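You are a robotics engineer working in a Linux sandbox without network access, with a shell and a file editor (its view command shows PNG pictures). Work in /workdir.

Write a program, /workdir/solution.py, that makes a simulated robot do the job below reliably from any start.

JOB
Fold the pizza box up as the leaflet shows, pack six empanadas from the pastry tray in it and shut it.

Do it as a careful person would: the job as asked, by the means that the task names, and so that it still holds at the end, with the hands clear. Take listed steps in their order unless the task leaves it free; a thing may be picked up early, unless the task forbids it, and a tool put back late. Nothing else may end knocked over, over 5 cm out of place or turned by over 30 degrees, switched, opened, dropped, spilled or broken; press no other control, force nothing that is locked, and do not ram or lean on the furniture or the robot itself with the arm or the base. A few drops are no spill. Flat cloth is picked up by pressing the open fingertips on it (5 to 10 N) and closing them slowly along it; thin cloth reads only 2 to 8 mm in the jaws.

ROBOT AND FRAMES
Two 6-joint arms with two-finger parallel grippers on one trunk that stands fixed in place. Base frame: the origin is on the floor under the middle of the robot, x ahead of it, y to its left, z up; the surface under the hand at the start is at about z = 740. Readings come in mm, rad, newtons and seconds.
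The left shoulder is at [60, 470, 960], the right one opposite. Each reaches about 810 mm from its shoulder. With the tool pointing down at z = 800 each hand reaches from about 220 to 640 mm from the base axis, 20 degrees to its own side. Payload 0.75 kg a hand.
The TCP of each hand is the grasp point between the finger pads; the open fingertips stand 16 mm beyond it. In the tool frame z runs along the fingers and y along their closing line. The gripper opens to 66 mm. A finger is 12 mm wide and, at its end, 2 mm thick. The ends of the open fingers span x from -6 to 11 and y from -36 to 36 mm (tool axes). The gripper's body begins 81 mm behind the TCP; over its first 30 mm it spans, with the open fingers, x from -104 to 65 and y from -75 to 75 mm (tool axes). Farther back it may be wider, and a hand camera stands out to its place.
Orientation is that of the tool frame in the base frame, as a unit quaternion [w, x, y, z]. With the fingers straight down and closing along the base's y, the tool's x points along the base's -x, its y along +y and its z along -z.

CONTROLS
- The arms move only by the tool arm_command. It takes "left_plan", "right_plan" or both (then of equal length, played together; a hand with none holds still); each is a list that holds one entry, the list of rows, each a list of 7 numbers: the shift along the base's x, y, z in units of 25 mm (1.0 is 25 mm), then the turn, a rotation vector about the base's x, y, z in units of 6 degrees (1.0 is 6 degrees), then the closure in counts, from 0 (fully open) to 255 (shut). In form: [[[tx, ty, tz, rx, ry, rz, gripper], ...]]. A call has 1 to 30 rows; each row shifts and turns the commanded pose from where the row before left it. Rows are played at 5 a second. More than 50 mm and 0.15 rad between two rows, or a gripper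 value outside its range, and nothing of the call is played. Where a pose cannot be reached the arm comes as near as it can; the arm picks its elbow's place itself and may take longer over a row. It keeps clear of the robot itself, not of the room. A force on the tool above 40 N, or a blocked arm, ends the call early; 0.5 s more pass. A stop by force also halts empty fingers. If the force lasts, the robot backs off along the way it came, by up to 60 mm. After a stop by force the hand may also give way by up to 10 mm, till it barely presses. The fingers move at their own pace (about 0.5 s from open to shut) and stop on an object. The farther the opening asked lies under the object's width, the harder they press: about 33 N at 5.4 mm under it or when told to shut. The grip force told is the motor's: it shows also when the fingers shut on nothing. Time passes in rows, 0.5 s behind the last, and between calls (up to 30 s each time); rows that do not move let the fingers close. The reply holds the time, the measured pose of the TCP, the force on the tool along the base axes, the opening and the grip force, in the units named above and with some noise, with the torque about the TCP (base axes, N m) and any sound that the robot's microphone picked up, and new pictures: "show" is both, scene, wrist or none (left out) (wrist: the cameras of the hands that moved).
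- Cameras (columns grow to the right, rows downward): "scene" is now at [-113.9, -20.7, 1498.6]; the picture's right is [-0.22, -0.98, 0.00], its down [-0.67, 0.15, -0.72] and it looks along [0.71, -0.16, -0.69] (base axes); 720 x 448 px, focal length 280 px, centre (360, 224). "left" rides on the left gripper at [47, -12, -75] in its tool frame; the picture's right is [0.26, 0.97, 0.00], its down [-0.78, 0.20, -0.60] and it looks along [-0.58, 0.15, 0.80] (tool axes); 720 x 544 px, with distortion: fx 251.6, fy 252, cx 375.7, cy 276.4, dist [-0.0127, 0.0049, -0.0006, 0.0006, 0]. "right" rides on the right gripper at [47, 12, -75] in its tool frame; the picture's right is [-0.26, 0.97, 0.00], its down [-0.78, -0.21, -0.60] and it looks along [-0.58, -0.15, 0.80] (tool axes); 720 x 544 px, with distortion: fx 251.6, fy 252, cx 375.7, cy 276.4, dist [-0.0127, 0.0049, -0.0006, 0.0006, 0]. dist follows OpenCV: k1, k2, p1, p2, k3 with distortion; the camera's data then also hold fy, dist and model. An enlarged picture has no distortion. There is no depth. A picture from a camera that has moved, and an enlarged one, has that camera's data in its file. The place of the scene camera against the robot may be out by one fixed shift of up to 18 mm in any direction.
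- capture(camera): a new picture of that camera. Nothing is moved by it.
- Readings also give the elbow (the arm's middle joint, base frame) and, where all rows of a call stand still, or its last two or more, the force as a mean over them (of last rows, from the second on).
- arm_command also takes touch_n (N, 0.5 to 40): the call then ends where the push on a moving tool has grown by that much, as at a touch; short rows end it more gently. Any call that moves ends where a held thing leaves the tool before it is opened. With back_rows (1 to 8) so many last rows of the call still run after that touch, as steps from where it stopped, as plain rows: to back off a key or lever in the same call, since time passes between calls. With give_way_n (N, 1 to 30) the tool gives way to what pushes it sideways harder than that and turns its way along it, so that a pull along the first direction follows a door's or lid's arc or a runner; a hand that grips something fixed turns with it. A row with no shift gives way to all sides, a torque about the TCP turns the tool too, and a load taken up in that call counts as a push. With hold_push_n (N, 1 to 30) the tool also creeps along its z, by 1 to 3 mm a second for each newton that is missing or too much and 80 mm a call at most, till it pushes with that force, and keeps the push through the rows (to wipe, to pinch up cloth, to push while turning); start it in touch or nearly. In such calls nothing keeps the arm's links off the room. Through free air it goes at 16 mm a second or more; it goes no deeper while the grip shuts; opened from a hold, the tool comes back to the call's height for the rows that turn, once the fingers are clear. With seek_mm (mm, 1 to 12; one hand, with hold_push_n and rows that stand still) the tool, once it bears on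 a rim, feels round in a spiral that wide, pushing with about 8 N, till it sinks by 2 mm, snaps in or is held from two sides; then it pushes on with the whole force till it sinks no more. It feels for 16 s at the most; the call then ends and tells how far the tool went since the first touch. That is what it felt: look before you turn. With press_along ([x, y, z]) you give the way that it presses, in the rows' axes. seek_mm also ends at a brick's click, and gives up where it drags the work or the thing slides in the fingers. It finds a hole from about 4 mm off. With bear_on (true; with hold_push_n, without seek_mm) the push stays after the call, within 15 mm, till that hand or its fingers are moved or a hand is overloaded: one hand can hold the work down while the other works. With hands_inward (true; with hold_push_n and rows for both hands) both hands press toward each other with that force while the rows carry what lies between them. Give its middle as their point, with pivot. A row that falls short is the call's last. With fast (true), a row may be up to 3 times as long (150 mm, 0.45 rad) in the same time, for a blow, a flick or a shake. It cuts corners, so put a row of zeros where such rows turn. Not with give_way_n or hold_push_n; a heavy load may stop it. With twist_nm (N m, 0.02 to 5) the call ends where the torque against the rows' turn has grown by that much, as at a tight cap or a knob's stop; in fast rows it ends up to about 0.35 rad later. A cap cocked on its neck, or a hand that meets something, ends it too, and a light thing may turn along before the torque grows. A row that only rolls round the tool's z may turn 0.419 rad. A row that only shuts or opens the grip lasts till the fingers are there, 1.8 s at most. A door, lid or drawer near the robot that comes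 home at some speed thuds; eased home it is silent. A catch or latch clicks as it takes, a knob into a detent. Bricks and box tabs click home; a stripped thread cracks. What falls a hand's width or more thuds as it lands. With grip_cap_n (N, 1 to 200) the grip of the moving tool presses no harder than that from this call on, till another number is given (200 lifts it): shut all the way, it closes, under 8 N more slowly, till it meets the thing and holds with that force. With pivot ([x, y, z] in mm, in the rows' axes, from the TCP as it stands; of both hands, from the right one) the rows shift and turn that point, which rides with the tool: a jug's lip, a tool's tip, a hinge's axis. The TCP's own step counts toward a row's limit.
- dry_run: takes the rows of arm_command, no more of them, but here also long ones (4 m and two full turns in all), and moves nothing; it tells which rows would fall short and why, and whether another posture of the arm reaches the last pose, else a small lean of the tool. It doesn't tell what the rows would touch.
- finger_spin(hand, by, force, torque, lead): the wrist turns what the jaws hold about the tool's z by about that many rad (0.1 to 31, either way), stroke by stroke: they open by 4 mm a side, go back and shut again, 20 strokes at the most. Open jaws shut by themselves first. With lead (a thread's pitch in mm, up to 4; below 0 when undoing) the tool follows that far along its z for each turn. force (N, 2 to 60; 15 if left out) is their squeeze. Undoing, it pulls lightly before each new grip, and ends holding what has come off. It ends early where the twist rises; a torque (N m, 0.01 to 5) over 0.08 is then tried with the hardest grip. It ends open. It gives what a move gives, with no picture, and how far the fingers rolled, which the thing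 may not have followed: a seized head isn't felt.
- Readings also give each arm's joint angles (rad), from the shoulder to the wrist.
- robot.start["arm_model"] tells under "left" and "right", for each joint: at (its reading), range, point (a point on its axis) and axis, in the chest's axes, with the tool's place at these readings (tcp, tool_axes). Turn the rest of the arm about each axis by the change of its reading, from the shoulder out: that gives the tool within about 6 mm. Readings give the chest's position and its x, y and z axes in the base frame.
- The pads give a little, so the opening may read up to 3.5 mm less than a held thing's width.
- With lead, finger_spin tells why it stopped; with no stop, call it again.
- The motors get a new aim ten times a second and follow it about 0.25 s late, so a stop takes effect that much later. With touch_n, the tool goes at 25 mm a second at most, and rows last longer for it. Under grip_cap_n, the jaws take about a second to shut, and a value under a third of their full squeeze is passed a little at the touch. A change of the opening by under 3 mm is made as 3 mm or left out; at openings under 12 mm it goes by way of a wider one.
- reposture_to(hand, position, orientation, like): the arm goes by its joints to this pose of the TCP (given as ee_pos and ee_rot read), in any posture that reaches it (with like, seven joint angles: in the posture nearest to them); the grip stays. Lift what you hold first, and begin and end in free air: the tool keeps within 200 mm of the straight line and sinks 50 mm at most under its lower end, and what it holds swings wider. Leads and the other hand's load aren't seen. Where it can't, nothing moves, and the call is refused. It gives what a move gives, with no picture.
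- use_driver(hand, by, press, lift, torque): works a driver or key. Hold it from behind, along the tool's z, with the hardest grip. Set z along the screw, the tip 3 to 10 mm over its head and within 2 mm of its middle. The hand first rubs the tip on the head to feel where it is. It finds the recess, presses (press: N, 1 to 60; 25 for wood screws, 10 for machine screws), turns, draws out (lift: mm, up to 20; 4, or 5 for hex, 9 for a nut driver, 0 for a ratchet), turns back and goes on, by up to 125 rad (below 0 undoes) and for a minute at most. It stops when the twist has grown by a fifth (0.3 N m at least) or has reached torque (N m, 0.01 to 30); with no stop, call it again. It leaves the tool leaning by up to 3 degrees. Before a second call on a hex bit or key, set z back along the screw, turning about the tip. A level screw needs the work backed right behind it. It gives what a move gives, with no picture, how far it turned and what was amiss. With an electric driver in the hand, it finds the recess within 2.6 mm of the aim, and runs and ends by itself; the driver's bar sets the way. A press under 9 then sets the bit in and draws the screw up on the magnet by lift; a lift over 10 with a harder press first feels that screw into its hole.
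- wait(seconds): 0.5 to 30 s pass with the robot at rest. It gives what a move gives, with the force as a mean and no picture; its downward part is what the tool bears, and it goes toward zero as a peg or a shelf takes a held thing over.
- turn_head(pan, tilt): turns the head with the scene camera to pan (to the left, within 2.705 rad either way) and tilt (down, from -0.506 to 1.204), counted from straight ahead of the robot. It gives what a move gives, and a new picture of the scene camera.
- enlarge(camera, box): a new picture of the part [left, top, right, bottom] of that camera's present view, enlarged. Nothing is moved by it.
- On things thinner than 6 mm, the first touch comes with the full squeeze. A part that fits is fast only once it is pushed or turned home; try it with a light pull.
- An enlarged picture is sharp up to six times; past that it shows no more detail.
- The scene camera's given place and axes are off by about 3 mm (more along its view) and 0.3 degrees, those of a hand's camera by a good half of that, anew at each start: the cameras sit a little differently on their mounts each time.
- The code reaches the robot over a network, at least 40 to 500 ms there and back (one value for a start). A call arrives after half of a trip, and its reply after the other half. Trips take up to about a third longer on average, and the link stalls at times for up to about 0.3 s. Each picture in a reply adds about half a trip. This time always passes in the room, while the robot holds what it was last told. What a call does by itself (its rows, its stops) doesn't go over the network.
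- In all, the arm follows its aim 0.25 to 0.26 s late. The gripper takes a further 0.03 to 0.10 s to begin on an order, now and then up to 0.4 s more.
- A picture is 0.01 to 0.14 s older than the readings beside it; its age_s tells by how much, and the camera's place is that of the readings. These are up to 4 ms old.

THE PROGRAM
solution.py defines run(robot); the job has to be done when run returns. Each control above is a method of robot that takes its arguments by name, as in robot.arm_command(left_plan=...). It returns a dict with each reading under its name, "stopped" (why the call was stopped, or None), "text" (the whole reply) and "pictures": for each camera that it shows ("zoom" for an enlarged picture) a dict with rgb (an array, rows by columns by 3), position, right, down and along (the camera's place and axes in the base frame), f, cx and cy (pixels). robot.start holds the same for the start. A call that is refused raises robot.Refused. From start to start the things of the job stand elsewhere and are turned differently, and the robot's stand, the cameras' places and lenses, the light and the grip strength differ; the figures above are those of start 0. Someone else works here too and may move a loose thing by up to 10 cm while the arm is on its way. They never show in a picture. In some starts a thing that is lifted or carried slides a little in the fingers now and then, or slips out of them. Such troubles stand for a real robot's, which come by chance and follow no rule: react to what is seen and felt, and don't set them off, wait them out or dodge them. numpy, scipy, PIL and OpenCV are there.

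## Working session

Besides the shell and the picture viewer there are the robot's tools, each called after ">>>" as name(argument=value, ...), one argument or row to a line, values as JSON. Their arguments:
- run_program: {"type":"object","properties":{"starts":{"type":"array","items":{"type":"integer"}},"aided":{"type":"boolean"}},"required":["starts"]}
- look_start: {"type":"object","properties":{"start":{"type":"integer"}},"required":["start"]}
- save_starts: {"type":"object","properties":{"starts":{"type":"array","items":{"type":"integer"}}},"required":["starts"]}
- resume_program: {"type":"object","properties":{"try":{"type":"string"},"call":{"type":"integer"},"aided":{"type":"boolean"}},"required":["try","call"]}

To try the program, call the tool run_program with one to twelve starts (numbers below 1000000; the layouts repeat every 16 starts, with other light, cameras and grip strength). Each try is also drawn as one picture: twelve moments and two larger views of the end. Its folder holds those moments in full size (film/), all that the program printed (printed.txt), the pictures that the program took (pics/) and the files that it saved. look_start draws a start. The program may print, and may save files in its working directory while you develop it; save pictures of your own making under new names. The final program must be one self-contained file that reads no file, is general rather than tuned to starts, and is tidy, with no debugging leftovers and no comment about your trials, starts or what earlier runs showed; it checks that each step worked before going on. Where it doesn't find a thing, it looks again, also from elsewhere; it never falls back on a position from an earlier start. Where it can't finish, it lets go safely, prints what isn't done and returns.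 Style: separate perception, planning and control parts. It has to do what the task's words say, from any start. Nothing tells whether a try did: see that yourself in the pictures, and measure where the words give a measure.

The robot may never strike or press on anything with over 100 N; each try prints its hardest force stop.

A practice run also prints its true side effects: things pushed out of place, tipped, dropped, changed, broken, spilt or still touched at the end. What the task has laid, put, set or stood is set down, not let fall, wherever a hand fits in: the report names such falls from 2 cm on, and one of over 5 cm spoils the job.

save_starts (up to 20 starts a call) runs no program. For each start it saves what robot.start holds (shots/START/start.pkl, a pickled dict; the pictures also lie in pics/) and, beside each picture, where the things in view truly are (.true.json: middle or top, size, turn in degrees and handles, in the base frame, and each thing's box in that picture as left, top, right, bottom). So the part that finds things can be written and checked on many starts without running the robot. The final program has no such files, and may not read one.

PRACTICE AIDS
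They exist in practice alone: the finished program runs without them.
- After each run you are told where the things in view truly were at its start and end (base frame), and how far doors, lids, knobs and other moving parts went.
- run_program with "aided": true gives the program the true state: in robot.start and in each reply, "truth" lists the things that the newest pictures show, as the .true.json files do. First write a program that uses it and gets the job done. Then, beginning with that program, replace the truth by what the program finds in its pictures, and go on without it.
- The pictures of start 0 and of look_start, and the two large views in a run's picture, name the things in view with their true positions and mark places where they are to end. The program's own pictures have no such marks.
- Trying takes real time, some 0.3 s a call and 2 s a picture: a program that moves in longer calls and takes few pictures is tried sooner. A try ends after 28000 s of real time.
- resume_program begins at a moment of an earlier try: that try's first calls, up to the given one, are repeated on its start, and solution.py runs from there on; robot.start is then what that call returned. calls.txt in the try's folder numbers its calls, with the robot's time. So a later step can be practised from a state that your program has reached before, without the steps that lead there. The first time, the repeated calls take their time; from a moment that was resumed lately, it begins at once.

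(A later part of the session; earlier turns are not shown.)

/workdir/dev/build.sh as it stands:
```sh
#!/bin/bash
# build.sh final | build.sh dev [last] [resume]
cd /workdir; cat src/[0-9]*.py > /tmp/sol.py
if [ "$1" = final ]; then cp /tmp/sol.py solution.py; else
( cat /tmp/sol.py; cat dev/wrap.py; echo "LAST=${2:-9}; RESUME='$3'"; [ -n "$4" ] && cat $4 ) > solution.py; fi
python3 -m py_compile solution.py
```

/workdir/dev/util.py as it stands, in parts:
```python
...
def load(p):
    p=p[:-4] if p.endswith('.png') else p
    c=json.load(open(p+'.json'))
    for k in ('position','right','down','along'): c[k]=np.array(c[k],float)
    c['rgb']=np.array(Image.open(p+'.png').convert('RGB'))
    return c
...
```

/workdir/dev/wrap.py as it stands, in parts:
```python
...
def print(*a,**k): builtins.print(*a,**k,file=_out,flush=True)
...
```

View /workdir/v/e119.png

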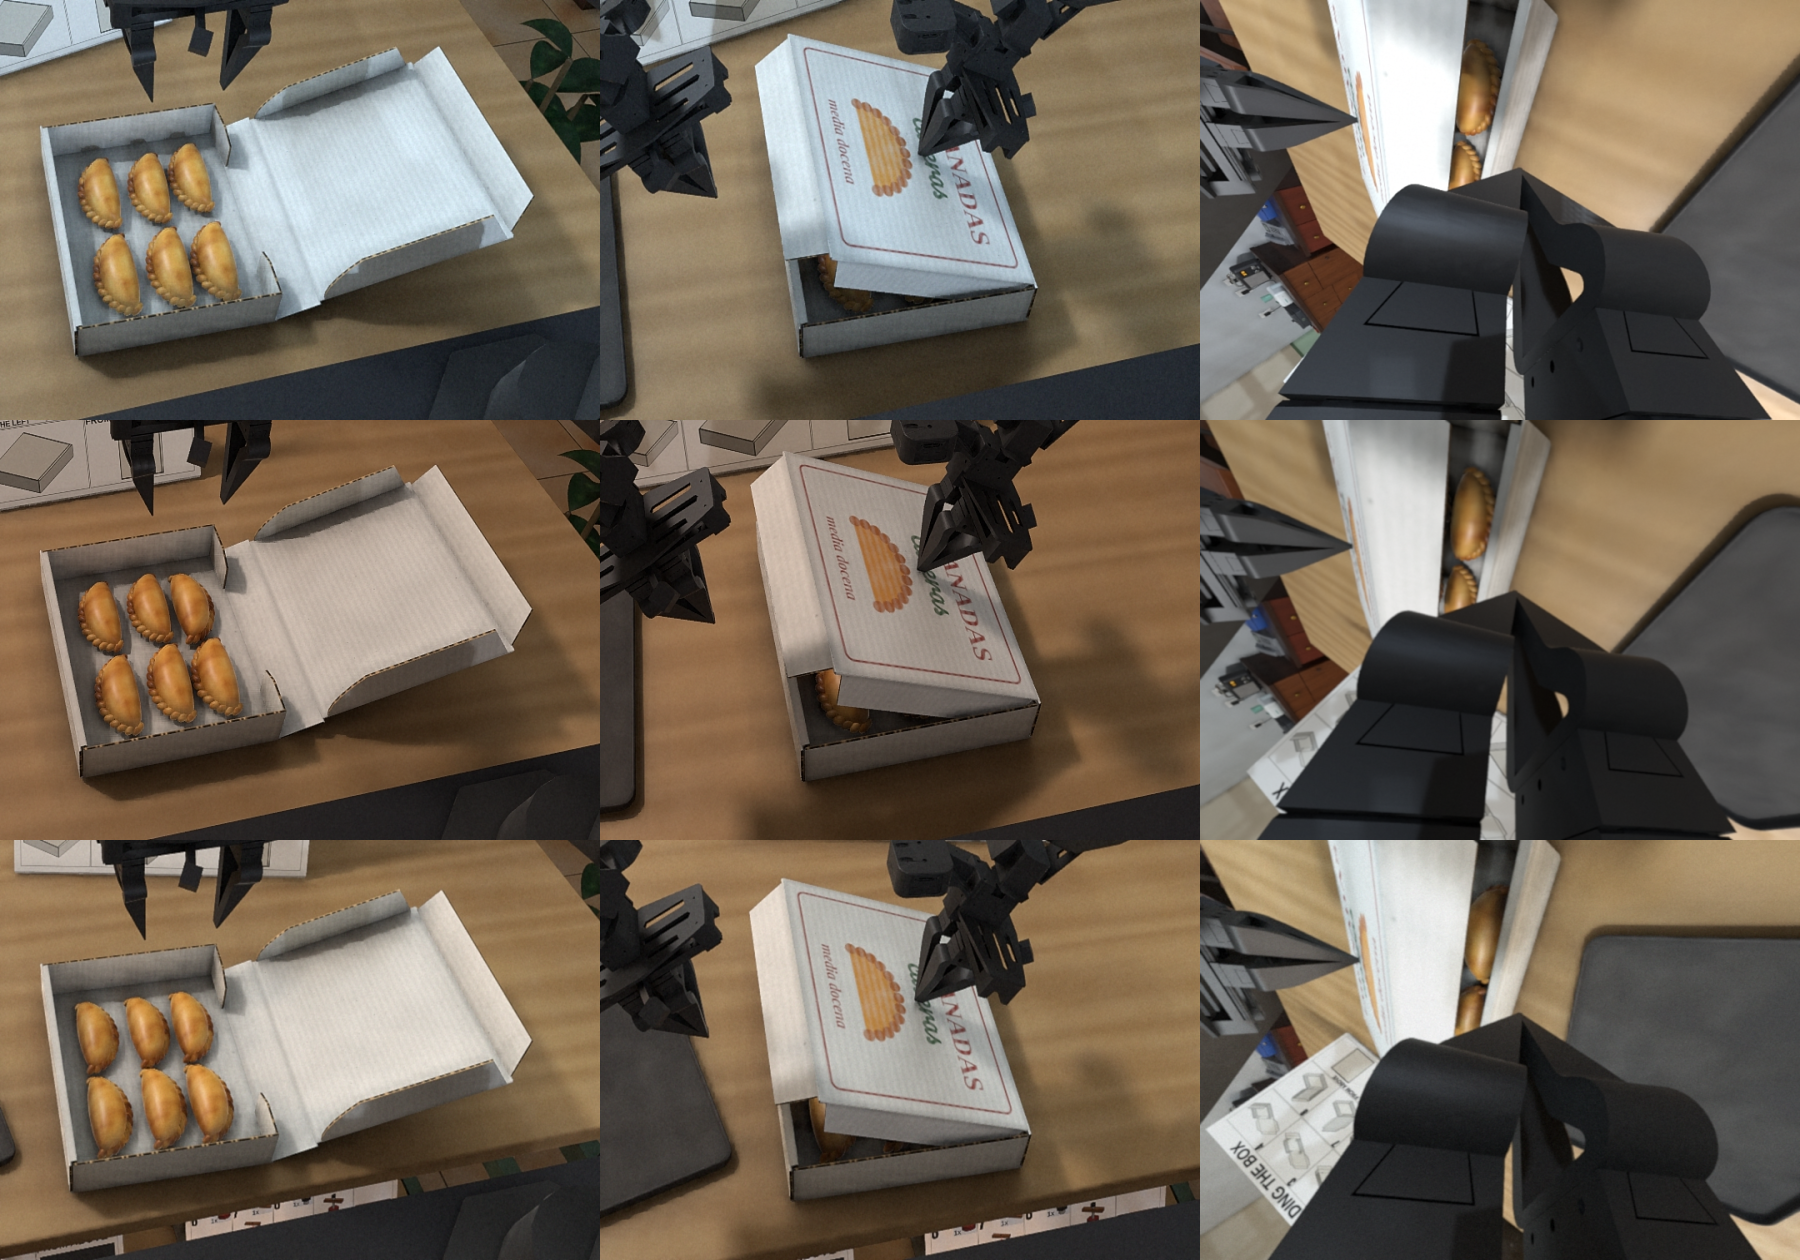

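```bash
cd /workdir && for f in $(ls runs/*/out.txt | sort -t/ -k2 -n); do l=$(grep "^CK8" $f | tail -1); [ -n "$l" ] && echo "$(echo $f | cut -d/ -f2) before: $(grep '^CK7' $f | tail -1 | grep -o -E '\b(fbe|nbe|nw|ns|fs|fw)=[-0-9]+' | tr '\n' ' ') | over: $(grep '  over' $f | tail -1 | grep -o -E '\b(fbe|nbe|nw|fw)=[-0-9]+' | tr '\n' ' ') | end: $(echo $l | grep -o -E '\b(fbe|nbe|nw|fw|bw|l)=[-0-9]+' | tr '\n' ' ')"; done | tail -70
```

```text
080_start5 before: fbe=82 fs=89 fw=96 fw=90 nbe=82 ns=89 nw=95  | over: fbe=86 fw=96 fw=90 nbe=86 nw=95  | end: bw=88 fbe=89 fw=96 fw=90 l=94 nbe=89 nw=94 
093_start17 before: fbe=84 fs=89 fw=96 fw=90 nbe=83 ns=91 nw=94  | over: fbe=87 fw=96 fw=90 nbe=88 nw=94  | end: bw=88 fbe=87 fw=96 fw=90 l=94 nbe=89 nw=93 
094_start34 before: fbe=83 fs=89 fw=97 fw=90 nbe=83 ns=89 nw=97  | over: fbe=88 fw=97 fw=90 nbe=88 nw=96  | end: bw=88 fbe=88 fw=96 fw=90 l=94 nbe=90 nw=96 
094_start40 before: fbe=85 fs=89 fw=96 fw=90 nbe=84 ns=89 nw=96  | over: fbe=89 fw=96 fw=90 nbe=89 nw=96  | end: bw=88 fbe=89 fw=96 fw=90 l=94 nbe=89 nw=95 
094_start44 before: fbe=86 fs=90 fw=96 fw=90 nbe=83 ns=89 nw=97  | over: fbe=88 fw=96 fw=90 nbe=88 nw=96  | end: bw=88 fbe=90 fw=95 fw=90 l=94 nbe=89 nw=96 
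098_start41 before:  | over: fbe=90 fw=97 fw=90 nbe=90 nw=93  | end: bw=89 fbe=90 fw=97 fw=90 l=93 nbe=91 nw=93 
099_start41 before:  | over: fbe=90 fw=97 fw=90 nbe=90 nw=93  | end: bw=89 fbe=90 fw=97 fw=90 l=93 nbe=90 nw=93 
100_start49 before: fbe=81 fs=90 fw=95 fw=90 nbe=80 ns=90 nw=98  | over: fbe=156 fw=95 fw=90 nbe=152 nw=100  | end: bw=44 fbe=156 fw=100 fw=89 l=67 nbe=104 nw=98 
100_start50 before: fbe=87 fs=91 fw=102 fw=90 nbe=82 ns=89 nw=96  | over: fbe=105 fw=102 fw=90 nbe=105 nw=96  | end: bw=88 fbe=92 fw=102 fw=90 l=94 nbe=92 nw=96 
100_start51 before: fbe=82 fs=89 fw=96 fw=90 nbe=82 ns=89 nw=99  | over: fbe=90 fw=96 fw=90 nbe=90 nw=99  | end: bw=89 fbe=90 fw=96 fw=90 l=92 nbe=90 nw=99 
100_start52 before: fbe=80 fs=89 fw=96 fw=90 nbe=83 ns=89 nw=96  | over: fbe=91 fw=96 fw=90 nbe=91 nw=96  | end: bw=88 fbe=91 fw=96 fw=90 l=94 nbe=91 nw=95 
100_start53 before: fbe=83 fs=90 fw=97 fw=90 nbe=82 ns=89 nw=96  | over: fbe=89 fw=97 fw=90 nbe=89 nw=96  | end: bw=88 fbe=90 fw=97 fw=89 l=94 nbe=90 nw=96 
100_start54 before: fbe=82 fs=89 fw=94 fw=90 nbe=82 ns=89 nw=98  | over: fbe=89 fw=94 fw=90 nbe=89 nw=98  | end: bw=88 fbe=89 fw=94 fw=90 l=94 nbe=90 nw=98 
100_start60 before: fbe=84 fs=89 fw=99 fw=90 nbe=82 ns=89 nw=98  | over: fbe=92 fw=99 fw=90 nbe=92 nw=97  | end: bw=89 fbe=90 fw=99 fw=90 l=92 nbe=90 nw=97 
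100_start61 before: fbe=85 fs=90 fw=98 fw=90 nbe=82 ns=89 nw=98  | over: fbe=99 fw=98 fw=90 nbe=99 nw=98  | end: bw=88 fbe=92 fw=98 fw=90 l=94 nbe=89 nw=98 
100_start63 before: fbe=84 fs=90 fw=95 fw=90 nbe=82 ns=89 nw=96  | over: fbe=89 fw=95 fw=90 nbe=89 nw=95  | end: bw=88 fbe=90 fw=95 fw=89 l=94 nbe=89 nw=95 
103_start49 before:  | over: fbe=146 fw=95 fw=90 nbe=168 nw=102  | end: bw=58 fbe=146 fw=99 fw=90 l=85 nbe=172 nw=102 
104_start49 before:  | over: fbe=131 fw=100 fw=89 nbe=170 nw=102  | end: bw=39 fbe=131 fw=100 fw=89 l=69 nbe=103 nw=98 
106_start64 before: fbe=89 fs=91 fw=95 fw=90 nbe=88 ns=91 nw=97  | over: fbe=104 fw=94 fw=90 nbe=104 nw=97  | end: bw=88 fbe=99 fw=94 fw=90 l=94 nbe=104 nw=97 
106_start65 before: fbe=89 fs=90 fw=91 fw=89 nbe=89 ns=91 nw=96  | over: fbe=102 fw=91 fw=90 nbe=102 nw=96  | end: bw=88 fbe=99 fw=91 fw=89 l=94 nbe=90 nw=96 
106_start66 before: fbe=91 fs=89 fw=96 fw=90 nbe=90 ns=89 nw=97  | over: fbe=111 fw=96 fw=90 nbe=110 nw=97  | end: bw=88 fbe=99 fw=96 fw=90 l=94 nbe=90 nw=97 
106_start67 before: fbe=90 fs=89 fw=95 fw=90 nbe=90 ns=89 nw=97  | over: fbe=104 fw=95 fw=90 nbe=103 nw=96  | end: bw=88 fbe=98 fw=95 fw=90 l=94 nbe=90 nw=96 
106_start68 before: fbe=84 fs=90 fw=98 fw=90 nbe=89 ns=91 nw=98  | over: fbe=106 fw=98 fw=90 nbe=106 nw=97  | end: bw=88 fbe=100 fw=98 fw=90 l=94 nbe=106 nw=97 
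106_start69 before: fbe=90 fs=90 fw=93 fw=90 nbe=90 ns=90 nw=96  | over: fbe=102 fw=93 fw=90 nbe=102 nw=96  | end: bw=88 fbe=99 fw=93 fw=90 l=94 nbe=102 nw=96 
106_start72 before: fbe=90 fs=89 fw=95 fw=89 nbe=90 ns=89 nw=95  | over: fbe=103 fw=95 fw=90 nbe=103 nw=95  | end: bw=88 fbe=99 fw=95 fw=90 l=94 nbe=99 nw=95 
106_start73 before: fbe=89 fs=90 fw=97 fw=90 nbe=89 ns=90 nw=97  | over: fbe=108 fw=97 fw=90 nbe=108 nw=97  | end: bw=88 fbe=98 fw=97 fw=90 l=94 nbe=98 nw=97 
106_start74 before: fbe=89 fs=89 fw=96 fw=90 nbe=90 ns=90 nw=98  | over: fbe=109 fw=96 fw=90 nbe=109 nw=98  | end: bw=88 fbe=100 fw=96 fw=90 l=94 nbe=100 nw=98 
106_start75 before: fbe=80 fs=89 fw=97 fw=90 nbe=90 ns=90 nw=98  | over: fbe=106 fw=97 fw=90 nbe=106 nw=98  | end: bw=88 fbe=100 fw=97 fw=90 l=94 nbe=91 nw=97 
109_start76 before: fbe=89 fs=89 fw=96 fw=90 nbe=80 ns=89 nw=96  | over: fbe=107 fw=96 fw=90 nbe=107 nw=95  | end: bw=88 fbe=100 fw=96 fw=90 l=93 nbe=92 nw=95 
109_start77 before: fbe=90 fs=90 fw=96 fw=90 nbe=90 ns=90 nw=97  | over: fbe=108 fw=96 fw=90 nbe=108 nw=97  | end: bw=88 fbe=102 fw=96 fw=90 l=94 nbe=92 nw=97 
109_start78 before: fbe=90 fs=89 fw=96 fw=90 nbe=89 ns=89 nw=96  | over: fbe=108 fw=96 fw=90 nbe=108 nw=96  | end: bw=88 fbe=98 fw=96 fw=90 l=94 nbe=98 nw=96 
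109_start79 before: fbe=89 fs=89 fw=95 fw=90 nbe=89 ns=89 nw=95  | over: fbe=102 fw=95 fw=90 nbe=102 nw=95  | end: bw=88 fbe=97 fw=95 fw=90 l=94 nbe=97 nw=95 
109_start80 before: fbe=90 fs=89 fw=95 fw=90 nbe=89 ns=91 nw=96  | over: fbe=106 fw=95 fw=90 nbe=106 nw=96  | end: bw=88 fbe=100 fw=95 fw=90 l=94 nbe=106 nw=96 
109_start82 before: fbe=91 fs=89 fw=96 fw=90 nbe=90 ns=89 nw=96  | over: fbe=109 fw=96 fw=90 nbe=109 nw=96  | end: bw=88 fbe=101 fw=96 fw=90 l=94 nbe=101 nw=96 
109_start83 before: fbe=89 fs=89 fw=96 fw=90 nbe=86 ns=89 nw=96  | over: fbe=109 fw=96 fw=90 nbe=109 nw=95  | end: bw=88 fbe=99 fw=96 fw=90 l=94 nbe=91 nw=95 
109_start84 before: fbe=82 fs=90 fw=96 fw=90 nbe=89 ns=91 nw=97  | over: fbe=103 fw=96 fw=90 nbe=103 nw=97  | end: bw=88 fbe=90 fw=96 fw=90 l=94 nbe=103 nw=97 
109_start85 before: fbe=89 fs=89 fw=96 fw=90 nbe=89 ns=89 nw=97  | over: fbe=100 fw=96 fw=90 nbe=100 nw=97  | end: bw=88 fbe=100 fw=96 fw=90 l=94 nbe=97 nw=96 
109_start86 before: fbe=89 fs=89 fw=93 fw=90 nbe=89 ns=89 nw=97  | over: fbe=103 fw=93 fw=90 nbe=103 nw=97  | end: bw=88 fbe=100 fw=93 fw=90 l=94 nbe=103 nw=96 
109_start87 before: fbe=78 fs=89 fw=95 fw=90 nbe=89 ns=89 nw=95  | over: fbe=108 fw=95 fw=90 nbe=108 nw=95  | end: bw=88 fbe=99 fw=95 fw=90 l=94 nbe=90 nw=95 
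109_start88 before: fbe=91 fs=89 fw=97 fw=90 nbe=90 ns=90 nw=97  | over: fbe=106 fw=97 fw=90 nbe=105 nw=97  | end: bw=88 fbe=99 fw=97 fw=90 l=94 nbe=105 nw=97 
```

```bash
cd /workdir && ls src; sed -n 1,90p src/*box*.py; sed -n 60,92p src/*plan*.py; tail -75 runs/112_start119/calls.txt | tr '\n' ';'
```

```text
10_geometry.py
20_box.py
30_view.py
40_things.py
45_eyes.py
50_arm.py
60_plan.py
70_job.py
# =============================================================================
# Box model
#
# Box frame: origin under the middle of the base, +Y toward the front wall,
# +X toward the far side. Panels are given as they lie in the flat blank.
# =============================================================================

CARD = 3.0
SIDE_X, EAR_Y, WALL_Y, WING_X = 126.5, 108.2, 111.6, 122.0
WALL, TOP, INNER, LID, SIDE, WING, FLAP = 49.3, 6.6, 47.0, 213.1, 49.5, 40.3, 41.2
TOP_Y = WALL_Y + WALL
INNER_Y = TOP_Y + TOP
FLAP_Y = -(WALL_Y + WALL + LID)


class Panel:
    """A stiff piece of card, hinged to its parent, with points along its outline."""

    def __init__(self, parent, hinge, out, outline, creases, holes=()):
        self.parent = parent
        self.hinge = np.array([*hinge, CARD / 2])
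        self.out = np.array([*out, 0.0])
        self.axis = np.cross(self.out, UP)
        self.outline = np.array(outline, float)
        self.length = float(((self.outline - hinge) @ out).max())
        points, normals, cut = [], [], []
        for k, ring in enumerate(np.array(ring, float) for ring in (outline, *holes)):
            sense = np.sign(cv2.contourArea(ring.astype(np.float32), True)) * (-1 if k else 1)
            for i, (a, b) in enumerate(zip(ring, np.roll(ring, -1, axis=0))):
                size = norm(b - a)
                for t in np.linspace(2.5, size - 2.5, int(size / 6) + 1) if size > 9 else []:
                    points.append(a + t * (b - a) / size)
                    normals.append(sense * np.array([b[1] - a[1], a[0] - b[0]]) / size)
                    cut.append(k > 0 or i not in creases)
        self.points, self.normals = np.reshape(points, (-1, 2)), np.reshape(normals, (-1, 2))
        self.cut = np.array(cut, bool)
        hull = cv2.convexHull(self.outline.astype(np.float32))[:, 0].astype(float)
        sides = np.roll(hull, -1, axis=0) - hull
        self.bounds = np.c_[sides[:, 1], -sides[:, 0]] / norm(sides, axis=1)[:, None]
        self.limits = np.sum(self.bounds * hull, axis=1)


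def make_panels():
    def mirrored(half):
        return half + [(-x, y) for x, y in reversed(half)]

    slots = [[(s * 52, 102.7), (s * 88, 102.7), (s * 88, 106.5), (s * 52, 106.5)] for s in (1, -1)]
    panels = {"base": Panel(None, (0, 0), (1, 0),
                            mirrored([(SIDE_X, -WALL_Y), (SIDE_X, WALL_Y)]), range(4), slots)}
    for name, s in (("far", 1), ("near", -1)):
        panels[name + " side"] = Panel(
            "base", (s * SIDE_X, 0), (s, 0),
            [(s * SIDE_X, -EAR_Y), (s * 176, -EAR_Y), (s * 176, EAR_Y), (s * SIDE_X, EAR_Y)],
            (0, 2, 3))
        for end, e, tip, shoulder in (("front", 1, 167.9, 147.7), ("back", -1, 163.2, 144.4)):
            outline = [(130.5, EAR_Y), (130.5, tip), (164.2, tip), (174.1, shoulder), (174.1, EAR_Y)]
            panels[f"{name} {end} ear"] = Panel(name + " side", (s * SIDE_X, e * EAR_Y), (0, e),
                                                [(s * x, e * y) for x, y in outline], (4,))
    panels["front wall"] = Panel("base", (0, WALL_Y), (0, 1),
                                 mirrored([(128.7, WALL_Y), (128.7, TOP_Y)]), (1, 3))
    panels["wall top"] = Panel("front wall", (0, TOP_Y), (0, 1),
                               mirrored([(124.4, TOP_Y), (124.4, INNER_Y)]), (1, 3))
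    panels["inner wall"] = Panel(
        "wall top", (0, INNER_Y), (0, 1),
        mirrored([(124.4, INNER_Y), (121.7, 214.3), (88, 214.3), (86, 217.4), (57, 217.4),
                  (55, 214.5)]), (11,))
    panels["back wall"] = Panel("base", (0, -WALL_Y), (0, -1),
                                mirrored([(127.6, -WALL_Y), (127.6, -TOP_Y)]), (1, 3))
    panels["lid"] = Panel("back wall", (0, -TOP_Y), (0, -1),
                          mirrored([(WING_X, -TOP_Y), (WING_X, FLAP_Y)]), range(4))
    for name, s in (("far", 1), ("near", -1)):
        outline = [(WING_X, -166.4), (132, -173), (147, -185.5), (162.3, -210), (162.3, -353),
                   (WING_X, -367.9)]
        panels[name + " wing"] = Panel("lid", (s * WING_X, 0), (s, 0),
                                       [(s * x, y) for x, y in outline], (5,))
    panels["flap"] = Panel("lid", (0, FLAP_Y), (0, -1),
                           mirrored([(116.5, FLAP_Y), (105, FLAP_Y - FLAP)]), (3,))
    return panels


PANELS = make_panels()


class Box:
    """Where the box stands (x, y, yaw) and how far each of its creases is folded."""

    def __init__(self, x, y, yaw):
        self.state = {"x": x, "y": y, "yaw": yaw, **dict.fromkeys(PANELS, 0.0)}
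        self.ignored = ()

    """Hand poses in the upright plane across a crease: x runs inward from it, and z up."""

    def __init__(self, box, x, y, heading, finger, tilt=0):
        self.origin, self.axes = box.at(x, y, 0), box.axes @ rz(heading)
        self.tilted, self.finger = box.axes @ ry(tilt) @ rz(heading), finger

    def pose(self, x, z, roll, gap, force=(0, 0), asked=None, outer=False):
        """Has the inner (or outer) fingertip at x, z, with the hand leaning inward by roll."""
        axes = self.tilted @ ry(roll) @ rz(-90 * self.finger) @ DOWN
        return tip_pose(self.origin + self.axes @ [x, 0, z], axes, gap,
                        self.axes @ [force[0], 0, force[1]],
                        -self.finger if outer else self.finger, asked)

    def local(self, point):
        return ((point - self.origin) @ self.axes)[[0, 2]]


# A crease that is folded by strokes: where the hand works on it, the panel's length, which finger
# is the inner one, the angle to rest at, the angle to fold to, for how long it is held there,
# how far inside the crease the inner finger may stand, and how high the hand comes in.
Crease = namedtuple("Crease", "panel x y heading length finger goal aim hold inset hover",
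                    defaults=(HOVER,))
FAR_SIDE = Crease("far side", SIDE_X, 60, 180, SIDE, 1, 82, 145, 15, 42)
NEAR_SIDE = Crease("near side", -SIDE_X, 45, 0, SIDE, -1, 82, 145, 15, 42)
WALL_TOP = Crease("wall top", 0, TOP_Y, -90, TOP + INNER, -1, 63, 110, 15, 42)
FRONT_WALL = Crease("front wall", 35, WALL_Y, -90, WALL + 3.5, -1, 44, 91, 8, 42, 100)
FAR_WING = Crease("far wing", WING_X, -330, 180, WING, -1, 90, 158, 12, 46)
NEAR_WING = Crease("near wing", -WING_X, -330, 0, WING, 1, 90, 158, 12, 46)
LID_FLAP = Crease("flap", 0, FLAP_Y, 90, FLAP, 1, 52, 104, 8, 46)

# How hard a stroke presses the card down, squeezes the panel's edge, and pushes that inward.
# A panel that lies low takes more than one that stands, and the more the stiffer the card is.
Effort = namedtuple("Effort", "press squeeze lean")
1010 2137.4 s arm_command;1011 2138.5 s arm_command;1012 2139.6 s arm_command;1013 2140.7 s arm_command;1014 2141.8 s arm_command;1015 2142.9 s arm_command;1016 2144.0 s arm_command;1017 2146.7 s arm_command;1018 2147.8 s arm_command;1019 2149.5 s arm_command;1020 2153.4 s arm_command;1021 2154.9 s arm_command;1022 2155.9 s arm_command;1023 2157.0 s arm_command;1024 2158.1 s arm_command;1025 2159.2 s arm_command;1026 2160.3 s arm_command;1027 2161.4 s arm_command;1028 2162.5 s arm_command;1029 2163.8 s arm_command;1030 2165.5 s arm_command;1031 2171.8 s arm_command;1032 2172.0 s enlarge;1033 2175.4 s arm_command;1034 2175.6 s capture;1035 2175.9 s enlarge;1036 2183.0 s arm_command;1037 2189.5 s arm_command;1038 2191.0 s arm_command;1039 2192.8 s arm_command;1040 2199.5 s arm_command;1041 2201.6 s arm_command;1042 2203.5 s arm_command;1043 2205.4 s arm_command;1044 2212.1 s arm_command;1045 2214.9 s arm_command;1046 2219.2 s arm_command;1047 2221.3 s arm_command;1048 2222.4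 s arm_command;1049 2243.1 s wait;1050 2247.0 s arm_command;1051 2248.7 s arm_command;1052 2251.8 s arm_command;1053 2252.0 s enlarge;1054 2252.3 s capture;1055 2269.8 s arm_command;1056 2270.9 s arm_command;1057 2272.0 s arm_command;1058 2273.7 s arm_command;1059 2275.0 s arm_command;1060 2276.3 s arm_command;1061 2277.6 s arm_command;1062 2279.1 s arm_command;1063 2280.5 s arm_command;1064 2281.8 s arm_command;1065 2283.1 s arm_command;1066 2284.8 s arm_command;1067 2287.6 s arm_command;1068 2289.1 s arm_command;1069 2290.8 s arm_command;1070 2294.5 s arm_command;1071 2296.8 s arm_command;1072 2298.3 s arm_command;1073 2299.8 s arm_command;1074 2301.1 s arm_command;1075 2302.2 s arm_command;1076 2308.9 s arm_command;1077 2310.6 s arm_command;1078 2311.7 s arm_command;1079 2318.6 s arm_command;1080 2325.3 s arm_command;1081 2326.2 s arm_command;1082 2331.8 s wait;1083 2332.0 s enlarge;1084 2332.3 s enlarge;
```

```bash
cd /workdir && cat > dev/ear.py <<'E'
import pickle,sys,numpy as np
for r in sys.argv[1:]:
    log=pickle.load(open(f'runs/{r}/log.pkl','rb'))
    print('==',r,len(log))
    w=[i for i,(n,k,_,_) in enumerate(log) if n=='wait' and k['seconds']==20][-1]
    for i in range(max(0,w-5),len(log)):
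        n,k,rep,_=log[i]
        T={t['name'].replace('pizza box ',''):t['now'] for t in rep.get('truth',[]) if 'now' in t}
        print(i-w,n[:4],*[f"{a}={T[b]:.0f}" for a,b in (('bw','back wall'),('l','lid'),('fbe','left back ear'),('nbe','right back ear'),('fw','left lid wing'),('nw','right lid wing'),('fs','left side'),('ns','right side')) if b in T])
E
python3 dev/ear.py 109_start80 109_start82
```

```text
== 109_start80 1186
-5 arm_ bw=75 l=9 fw=95 nw=96
-4 arm_ bw=65 l=6 fbe=90 nbe=89 nw=96
-3 arm_ bw=89 l=5 fbe=90 nbe=90 nw=96
-2 arm_ bw=91 l=32 fbe=103 nbe=102 fw=95
-1 arm_ bw=91 l=34 fbe=106 nbe=106 fw=95
0 wait bw=91 l=37 fbe=106 nbe=106 fw=95
1 arm_ bw=91 l=65 fw=95 nw=96
2 capt bw=91 l=65 fw=95 nw=96
3 arm_ bw=91 l=65 fw=95 nw=96
4 arm_ bw=91 l=65 fbe=100 fw=95 nw=96
5 enla bw=91 l=65 fbe=100 fw=95 nw=96
6 capt bw=91 l=65 fbe=100 fw=95 nw=96
7 arm_ bw=91 l=65 fw=95
8 arm_ bw=91 l=65 fw=95
9 arm_ bw=91 l=65 fw=95
10 arm_ bw=91 l=64 fw=95
11 arm_ bw=91 l=64 fw=95
12 arm_ bw=91 l=64 fw=95
13 arm_ bw=91 l=64 fw=95
14 arm_ bw=90 l=70 fw=95
15 arm_ bw=90 l=74 fw=95
16 arm_ bw=89 l=79 fw=95
17 arm_ bw=89 l=82 fw=95
18 arm_ bw=87 l=90 nw=96
19 arm_ bw=87 l=90 fw=95 nw=96
20 arm_ bw=87 l=90 nw=96
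21 arm_ bw=87 l=90 nw=96
22 arm_ l=91 fw=95 nw=96
23 arm_ bw=88 l=94 nw=96
24 capt bw=88 l=94 nw=96
25 arm_ bw=88 l=94 nw=96
26 arm_ bw=88 l=94 nw=96
27 arm_ bw=88 l=94 nw=96
28 arm_ bw=88 l=94 nw=96
29 arm_ l=94 fw=95
30 arm_ l=94 fw=95
31 arm_ l=94 fw=95
32 arm_
33 arm_
34 wait
35 enla
36 enla
37 wait
38 capt
39 capt
== 109_start82 1234
-5 arm_ l=9 fw=96 nw=96
-4 arm_ bw=66 l=6 fbe=91 nbe=90
-3 arm_ bw=90 l=5 fbe=91 nbe=90
-2 arm_ bw=91 l=37 fbe=107 nbe=107
-1 arm_ bw=91 l=41 fbe=109 nbe=109
0 wait bw=91 l=43 fbe=109 nbe=109
1 arm_ bw=91 l=68 nw=96
2 capt bw=91 l=68 nw=96
3 arm_ bw=91 l=68 fw=96 nw=96
4 arm_ bw=91 l=68 fbe=101 nbe=101 fw=96 nw=96
5 enla bw=91 l=68 fbe=101 nbe=101 fw=96 nw=96
6 capt bw=91 l=68 fbe=101 nbe=101 fw=96 nw=96
7 arm_ bw=91 l=68 nw=96
8 arm_ bw=91 l=68 nw=96
9 arm_ bw=91 l=68 nw=96
10 arm_ bw=91 l=67 nw=96
11 arm_ bw=91 l=67 nw=96
12 arm_ bw=91 l=67 nw=96
13 arm_ bw=91 l=67 nw=96
14 arm_ bw=91 l=71 nw=96
15 arm_ bw=90 l=77 nw=96
16 arm_ bw=89 l=81 nw=96
17 arm_ bw=89 l=82 nw=96
18 arm_ bw=87 l=90 nw=96
19 arm_ bw=87 l=90 fw=96 nw=96
20 arm_ bw=87 l=90 nw=96
21 arm_ bw=87 l=90 nw=96
22 arm_ l=91 fw=96 nw=96
23 arm_ bw=88 l=94 nw=96
24 capt bw=88 l=94 nw=96
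25 arm_ bw=88 l=94 nw=96
26 arm_ bw=88 l=94 nw=96
27 arm_ bw=88 l=94 nw=96
28 arm_ bw=88 l=94 nw=96
29 arm_ l=94 nw=96
30 arm_ l=94 nw=96
31 arm_ l=94 nw=96
32 arm_
33 arm_
34 arm_
35 wait
36 enla
37 enla
38 wait
39 capt
40 capt
```

```bash
cd /workdir && cat > solution.py <<'E'
def run(robot):
    for cam in ("scene", "left", "right"):
        r = robot.capture(camera=cam)
        print(cam, {t["name"][10:]: t["now"] for t in r.get("truth", []) if "now" in t})
E
```

```text
(no output)
```

>>> resume_program(
  try="112_start119",
  call=1069,
  aided=true,
)

```text
start 119: the program ran to its end; ended at 2292 s after 3 calls; force stops 1, the hardest at 44 N; side effects: emp box lid is still touched; picture: runs/113_start119/film.png
truly, at the start (base frame, mm): pizza box middle [409.0, -211.0, 741.0], turned 172.0 degrees; empanada middle [394.0, 256.0, 758.0], turned -90.0 degrees; pizza box inside top [409.0, -213.0, 743.0], turned 172.0 degrees; empanada middle [481.0, 143.0, 758.0], turned -92.0 degrees; empanada middle [476.0, 259.0, 758.0], turned -86.0 degrees; empanada middle [398.0, 140.0, 758.0], turned -85.0 degrees; empanada middle [315.0, 137.0, 758.0], turned -91.0 degrees; empanada middle [311.0, 253.0, 758.0], turned -84.0 degrees; pizza box right front ear middle [278.0, -55.0, 741.0], turned to 0.0 degrees (shut 90.0, open 0.0); pizza box front wall middle [427.0, -76.0, 741.0], turned to -0.0 degrees (shut 90.0, open 0.0); pizza box wall top middle [431.0, -48.0, 741.0], turned to -0.0 degrees (shut 90.0, open 0.0); pizza box right side middle [259.0, -191.0, 741.0], turned to 0.0 degrees (shut 90.0, open 0.0); pizza box inner wall middle [434.0, -21.0, 741.0], turned to 0.0 degrees (shut 90.0, open 0.0); pastry tray middle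 [396.0, 198.0, 746.0], turned -88.0 degrees; pizza box left front ear middle [577.0, -95.0, 741.0], turned to 0.0 degrees (shut 90.0, open 0.0); pizza box right back ear middle [241.0, -326.0, 741.0], turned to 0.0 degrees (shut 90.0, open 0.0)
truly, at the end (base frame, mm): pizza box middle [404.0, -209.0, 741.0], turned 178.0 degrees; pizza box wall top middle [407.0, -101.0, 791.0], turned to 82.8 degrees (shut 90.0, open 0.0); pizza box front wall middle [407.0, -98.0, 766.0], turned to 89.5 degrees (shut 90.0, open 0.0); pizza box inner wall middle [407.0, -105.0, 767.0], turned to 96.3 degrees (shut 90.0, open 0.0); pizza box lid flap middle [407.0, -109.0, 781.0], turned to 88.9 degrees (shut 90.0, open 0.0); pizza box lid middle [404.0, -217.0, 796.0], turned to 89.9 degrees (shut 90.0, open 0.0); pizza box right lid wing middle [284.0, -209.0, 777.0], turned to 97.6 degrees (shut 90.0, open 0.0); pizza box left lid wing middle [524.0, -216.0, 776.0], turned to 96.0 degrees (shut 90.0, open 0.0); pizza box right side middle [278.0, -206.0, 766.0], turned to 90.6 degrees (shut 90.0, open 0.0); pastry tray middle [404.0, 187.0, 746.0], turned -89.0 degrees; pizza box leaflet middle [782.0, -104.0, 873.0], turned -79.0 degrees
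truly, parts that move: pizza box right front ear turns from 90 (shut) to 0 (open) degrees: 0 at the start, -26.3 to 148.5 on the way, 89.6 at the end; pizza box front wall turns from 90 (shut) to 0 (open) degrees: -0 at the start, -0.1 to 91.6 on the way, 89.5 at the end; pizza box wall top turns from 90 (shut) to 0 (open) degrees: -0 at the start, -0 to 110.1 on the way, 82.8 at the end; pizza box right side turns from 90 (shut) to 0 (open) degrees: 0 at the start, 0 to 145.5 on the way, 90.6 at the end; pizza box inner wall turns from 90 (shut) to 0 (open) degrees: 0 at the start, -1.1 to 107.4 on the way, 96.3 at the end; pizza box left front ear turns from 90 (shut) to 0 (open) degrees: 0 at the start, -18.2 to 148 on the way, 89.6 at the end; pizza box right back ear turns from 90 (shut) to 0 (open) degrees: 0 at the start, -26.3 to 154.3 on the way, 109.1 at the end; pizza box left lid wing turns from 90 (shut) to 0 (open) degrees: 0 at the start, 0 to 160.7 on the way, 96 at the end
scene {'wall top': 82.8, 'front wall': 89.5, 'inner wall': 96.3, 'lid flap': 88.9, 'lid': 89.9, 'back wall': 87.2, 'left front ear': 89.6, 'right front ear': 89.6}
left {'wall top': 82.8, 'front wall': 89.5, 'inner wall': 96.3, 'lid flap': 88.9, 'lid': 89.9, 'back wall': 87.2, 'left front ear': 89.6, 'right front ear': 89.6}
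right {'wall top': 82.8, 'front wall': 89.5, 'inner wall': 96.3, 'lid flap': 88.9, 'lid': 89.9, 'right lid wing': 97.6, 'left lid wing': 96.0, 'right side': 90.6}
```

```bash
cd /workdir && cp solution.py dev/peek.py && bash dev/build.sh final && md5sum solution.py
```

```text
9379de41a34a01448071fdc0237234bb  solution.py
```

```bash
cd /workdir && python3 - <<'E'
import glob,re
for r in sorted(glob.glob('runs/112_*')):
    s=''.join({'arm_command':'a','enlarge':'e','capture':'c','wait':'w'}.get(l.split()[-1],'o') for l in open(r+'/calls.txt'))
    print(r, 'packing attempts', len(re.findall(r'ea*ce(?=[eaw])',s[len(s)//3:]))-1, 'lid attempts', len(re.findall('wee',s[-200:])))
E
cmp solution.py runs/112_start121/solution.py && echo "same as the file that ran"; rm -f solution_112.py.bak
grep -n -E "open\(|pickle|truth|imwrite|np\.load|np\.save|TODO|start [0-9]|print\(" solution.py; sed -n 1,32p solution.py
```

```text
runs/112_start108 packing attempts 17 lid attempts 1
runs/112_start111 packing attempts 12 lid attempts 1
runs/112_start112 packing attempts 13 lid attempts 1
runs/112_start113 packing attempts 14 lid attempts 1
runs/112_start114 packing attempts 12 lid attempts 1
runs/112_start115 packing attempts 16 lid attempts 1
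runs/112_start116 packing attempts 14 lid attempts 1
runs/112_start117 packing attempts 16 lid attempts 1
runs/112_start118 packing attempts 13 lid attempts 1
runs/112_start119 packing attempts 12 lid attempts 1
runs/112_start120 packing attempts 14 lid attempts 1
runs/112_start121 packing attempts 14 lid attempts 1
same as the file that ran
2105:            print(f"Stopped, as {trouble}. Not done:", "; ".join(name for name, _ in steps[index:]))
2107:    print("The box is folded, holds six empanadas and is shut.")
"""Folds a pizza box from its flat blank, packs six empanadas in it and shuts it.

Parts: geometry, box model, perception, arm control, planning, job.
Lengths are in mm, forces in N, and angles in degrees unless they are joint angles.
"""
import copy
import itertools
import re
from collections import namedtuple
from contextlib import suppress
from functools import partial
from operator import itemgetter

import cv2
import numpy as np
from scipy.ndimage import binary_fill_holes, map_coordinates
from scipy.spatial.transform import Rotation

TABLE = 740.0
UP = np.array([0.0, 0.0, 1.0])
DOWN = np.diag([-1.0, 1.0, -1.0])       # fingers down, closing along y
norm = np.linalg.norm


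class Failure(Exception):
    """A step of the job could not be done."""


class Blocked(Failure):
    """A hand met something or could not reach its pose."""
```

```bash
cd /workdir && grep -n "def plan_packing" -A34 src/60_plan.py; python3 - <<'E'
import glob
key=lambda f:int(f.split('/')[-1].split('_')[0])
for r in sorted(glob.glob('runs/112_*')):
    s=''.join(f.split('_')[-1][0] for f in sorted(glob.glob(r+'/pics/*.png'),key=key))
    print(r[-3:], s[-78:].replace('zrz','|'))
E
```

```text
422:def plan_packing(left, right, strays, loose, targets, tray, room):
423-    """Yields carries (arm, empanada, place, haul), the best first: one astray in the box to a place
424-    of its own; a loose one into the box; a loose one to a spot that the right hand reaches easily."""
425-    loose = sorted(loose, key=lambda e: norm(e.centre - shoulder("right")[:2]))
426-    waiting = []
427-    for empanada in strays + loose:
428-        others = [other for other in strays + loose if other is not empanada]
429-        target = next((place for place in targets if not crowded(place, (98, 56), others)), None)
430-        if target and plan_carry(right, empanada, target, INTO_BOX, room):
431-            yield right, empanada, target, INTO_BOX
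432-        if target and not any(empanada is stray for stray in strays):
433-            waiting.append((empanada, others, target))
434-    for empanada, others, target in waiting:
435-        spots = [(plan[0], spot) for spot in free_spots(tray, others)
436-                 if (plan := plan_carry(right, spot, target, INTO_BOX, room))]
437-        ways = [(onward + plan[0], arm, spot)
438-                for onward, spot in sorted(spots, key=itemgetter(0))[:20] for arm in (left, right)
439-                if (plan := plan_carry(arm, empanada, spot, ON_TRAY, room))]
440-        if ways:
441-            _, arm, spot = min(ways, key=itemgetter(0))
442-            yield arm, empanada, spot, shifting(empanada, spot, others)
443-
444-
108 zzzl||r|r|r|r|r|r|r|r|r|r|l|r|l|r|l|r|zlzz
111 ||r|rzzzz|r|r|rzzzzl||r|r|r|l|r|l|r|l|r|zlzz
112 z|r|r|r|zzzl||r|l|r|l|r|l|l|r|l|r|l|r|zlzz
113 r|r|r|zzzl||r|l|r|l|r|l|r|l|r|l|r|l|r|zlzz
114 rzzzz|r|r|r|zzzl||r|r|l|r|l|r|r|l|r|l|r|zlzz
115 zzz|r|z|r|rzzzzl||r|l|r|l|r|l|r|l|r|l|r|zlzz
116 r|r|r|zzzl||r|l|l|r|l|r|l|r|l|r|l|l|r|zlzz
117 rzzzz|r|r|r|zzzl||r|r|r|r|r|l|r|r|r|l|r|zlzz
118 zl||r|r|rzz|r|r|rzzzzl||r|r|r|r|r|r|r|r|zlzz
119 r|rzz|r|r|rzzzzl||r|l|r|l|r|l|r|l|r|l|r|zlzz
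120 ||r|rzzzz|r|r|rzzzzl||r|r|r|r|r|r|r|l|r|zlzz
121 z|r|rzzzz|r|r|r|zzzl||r|r|r|r|r|l|r|l|r|zlzz
```

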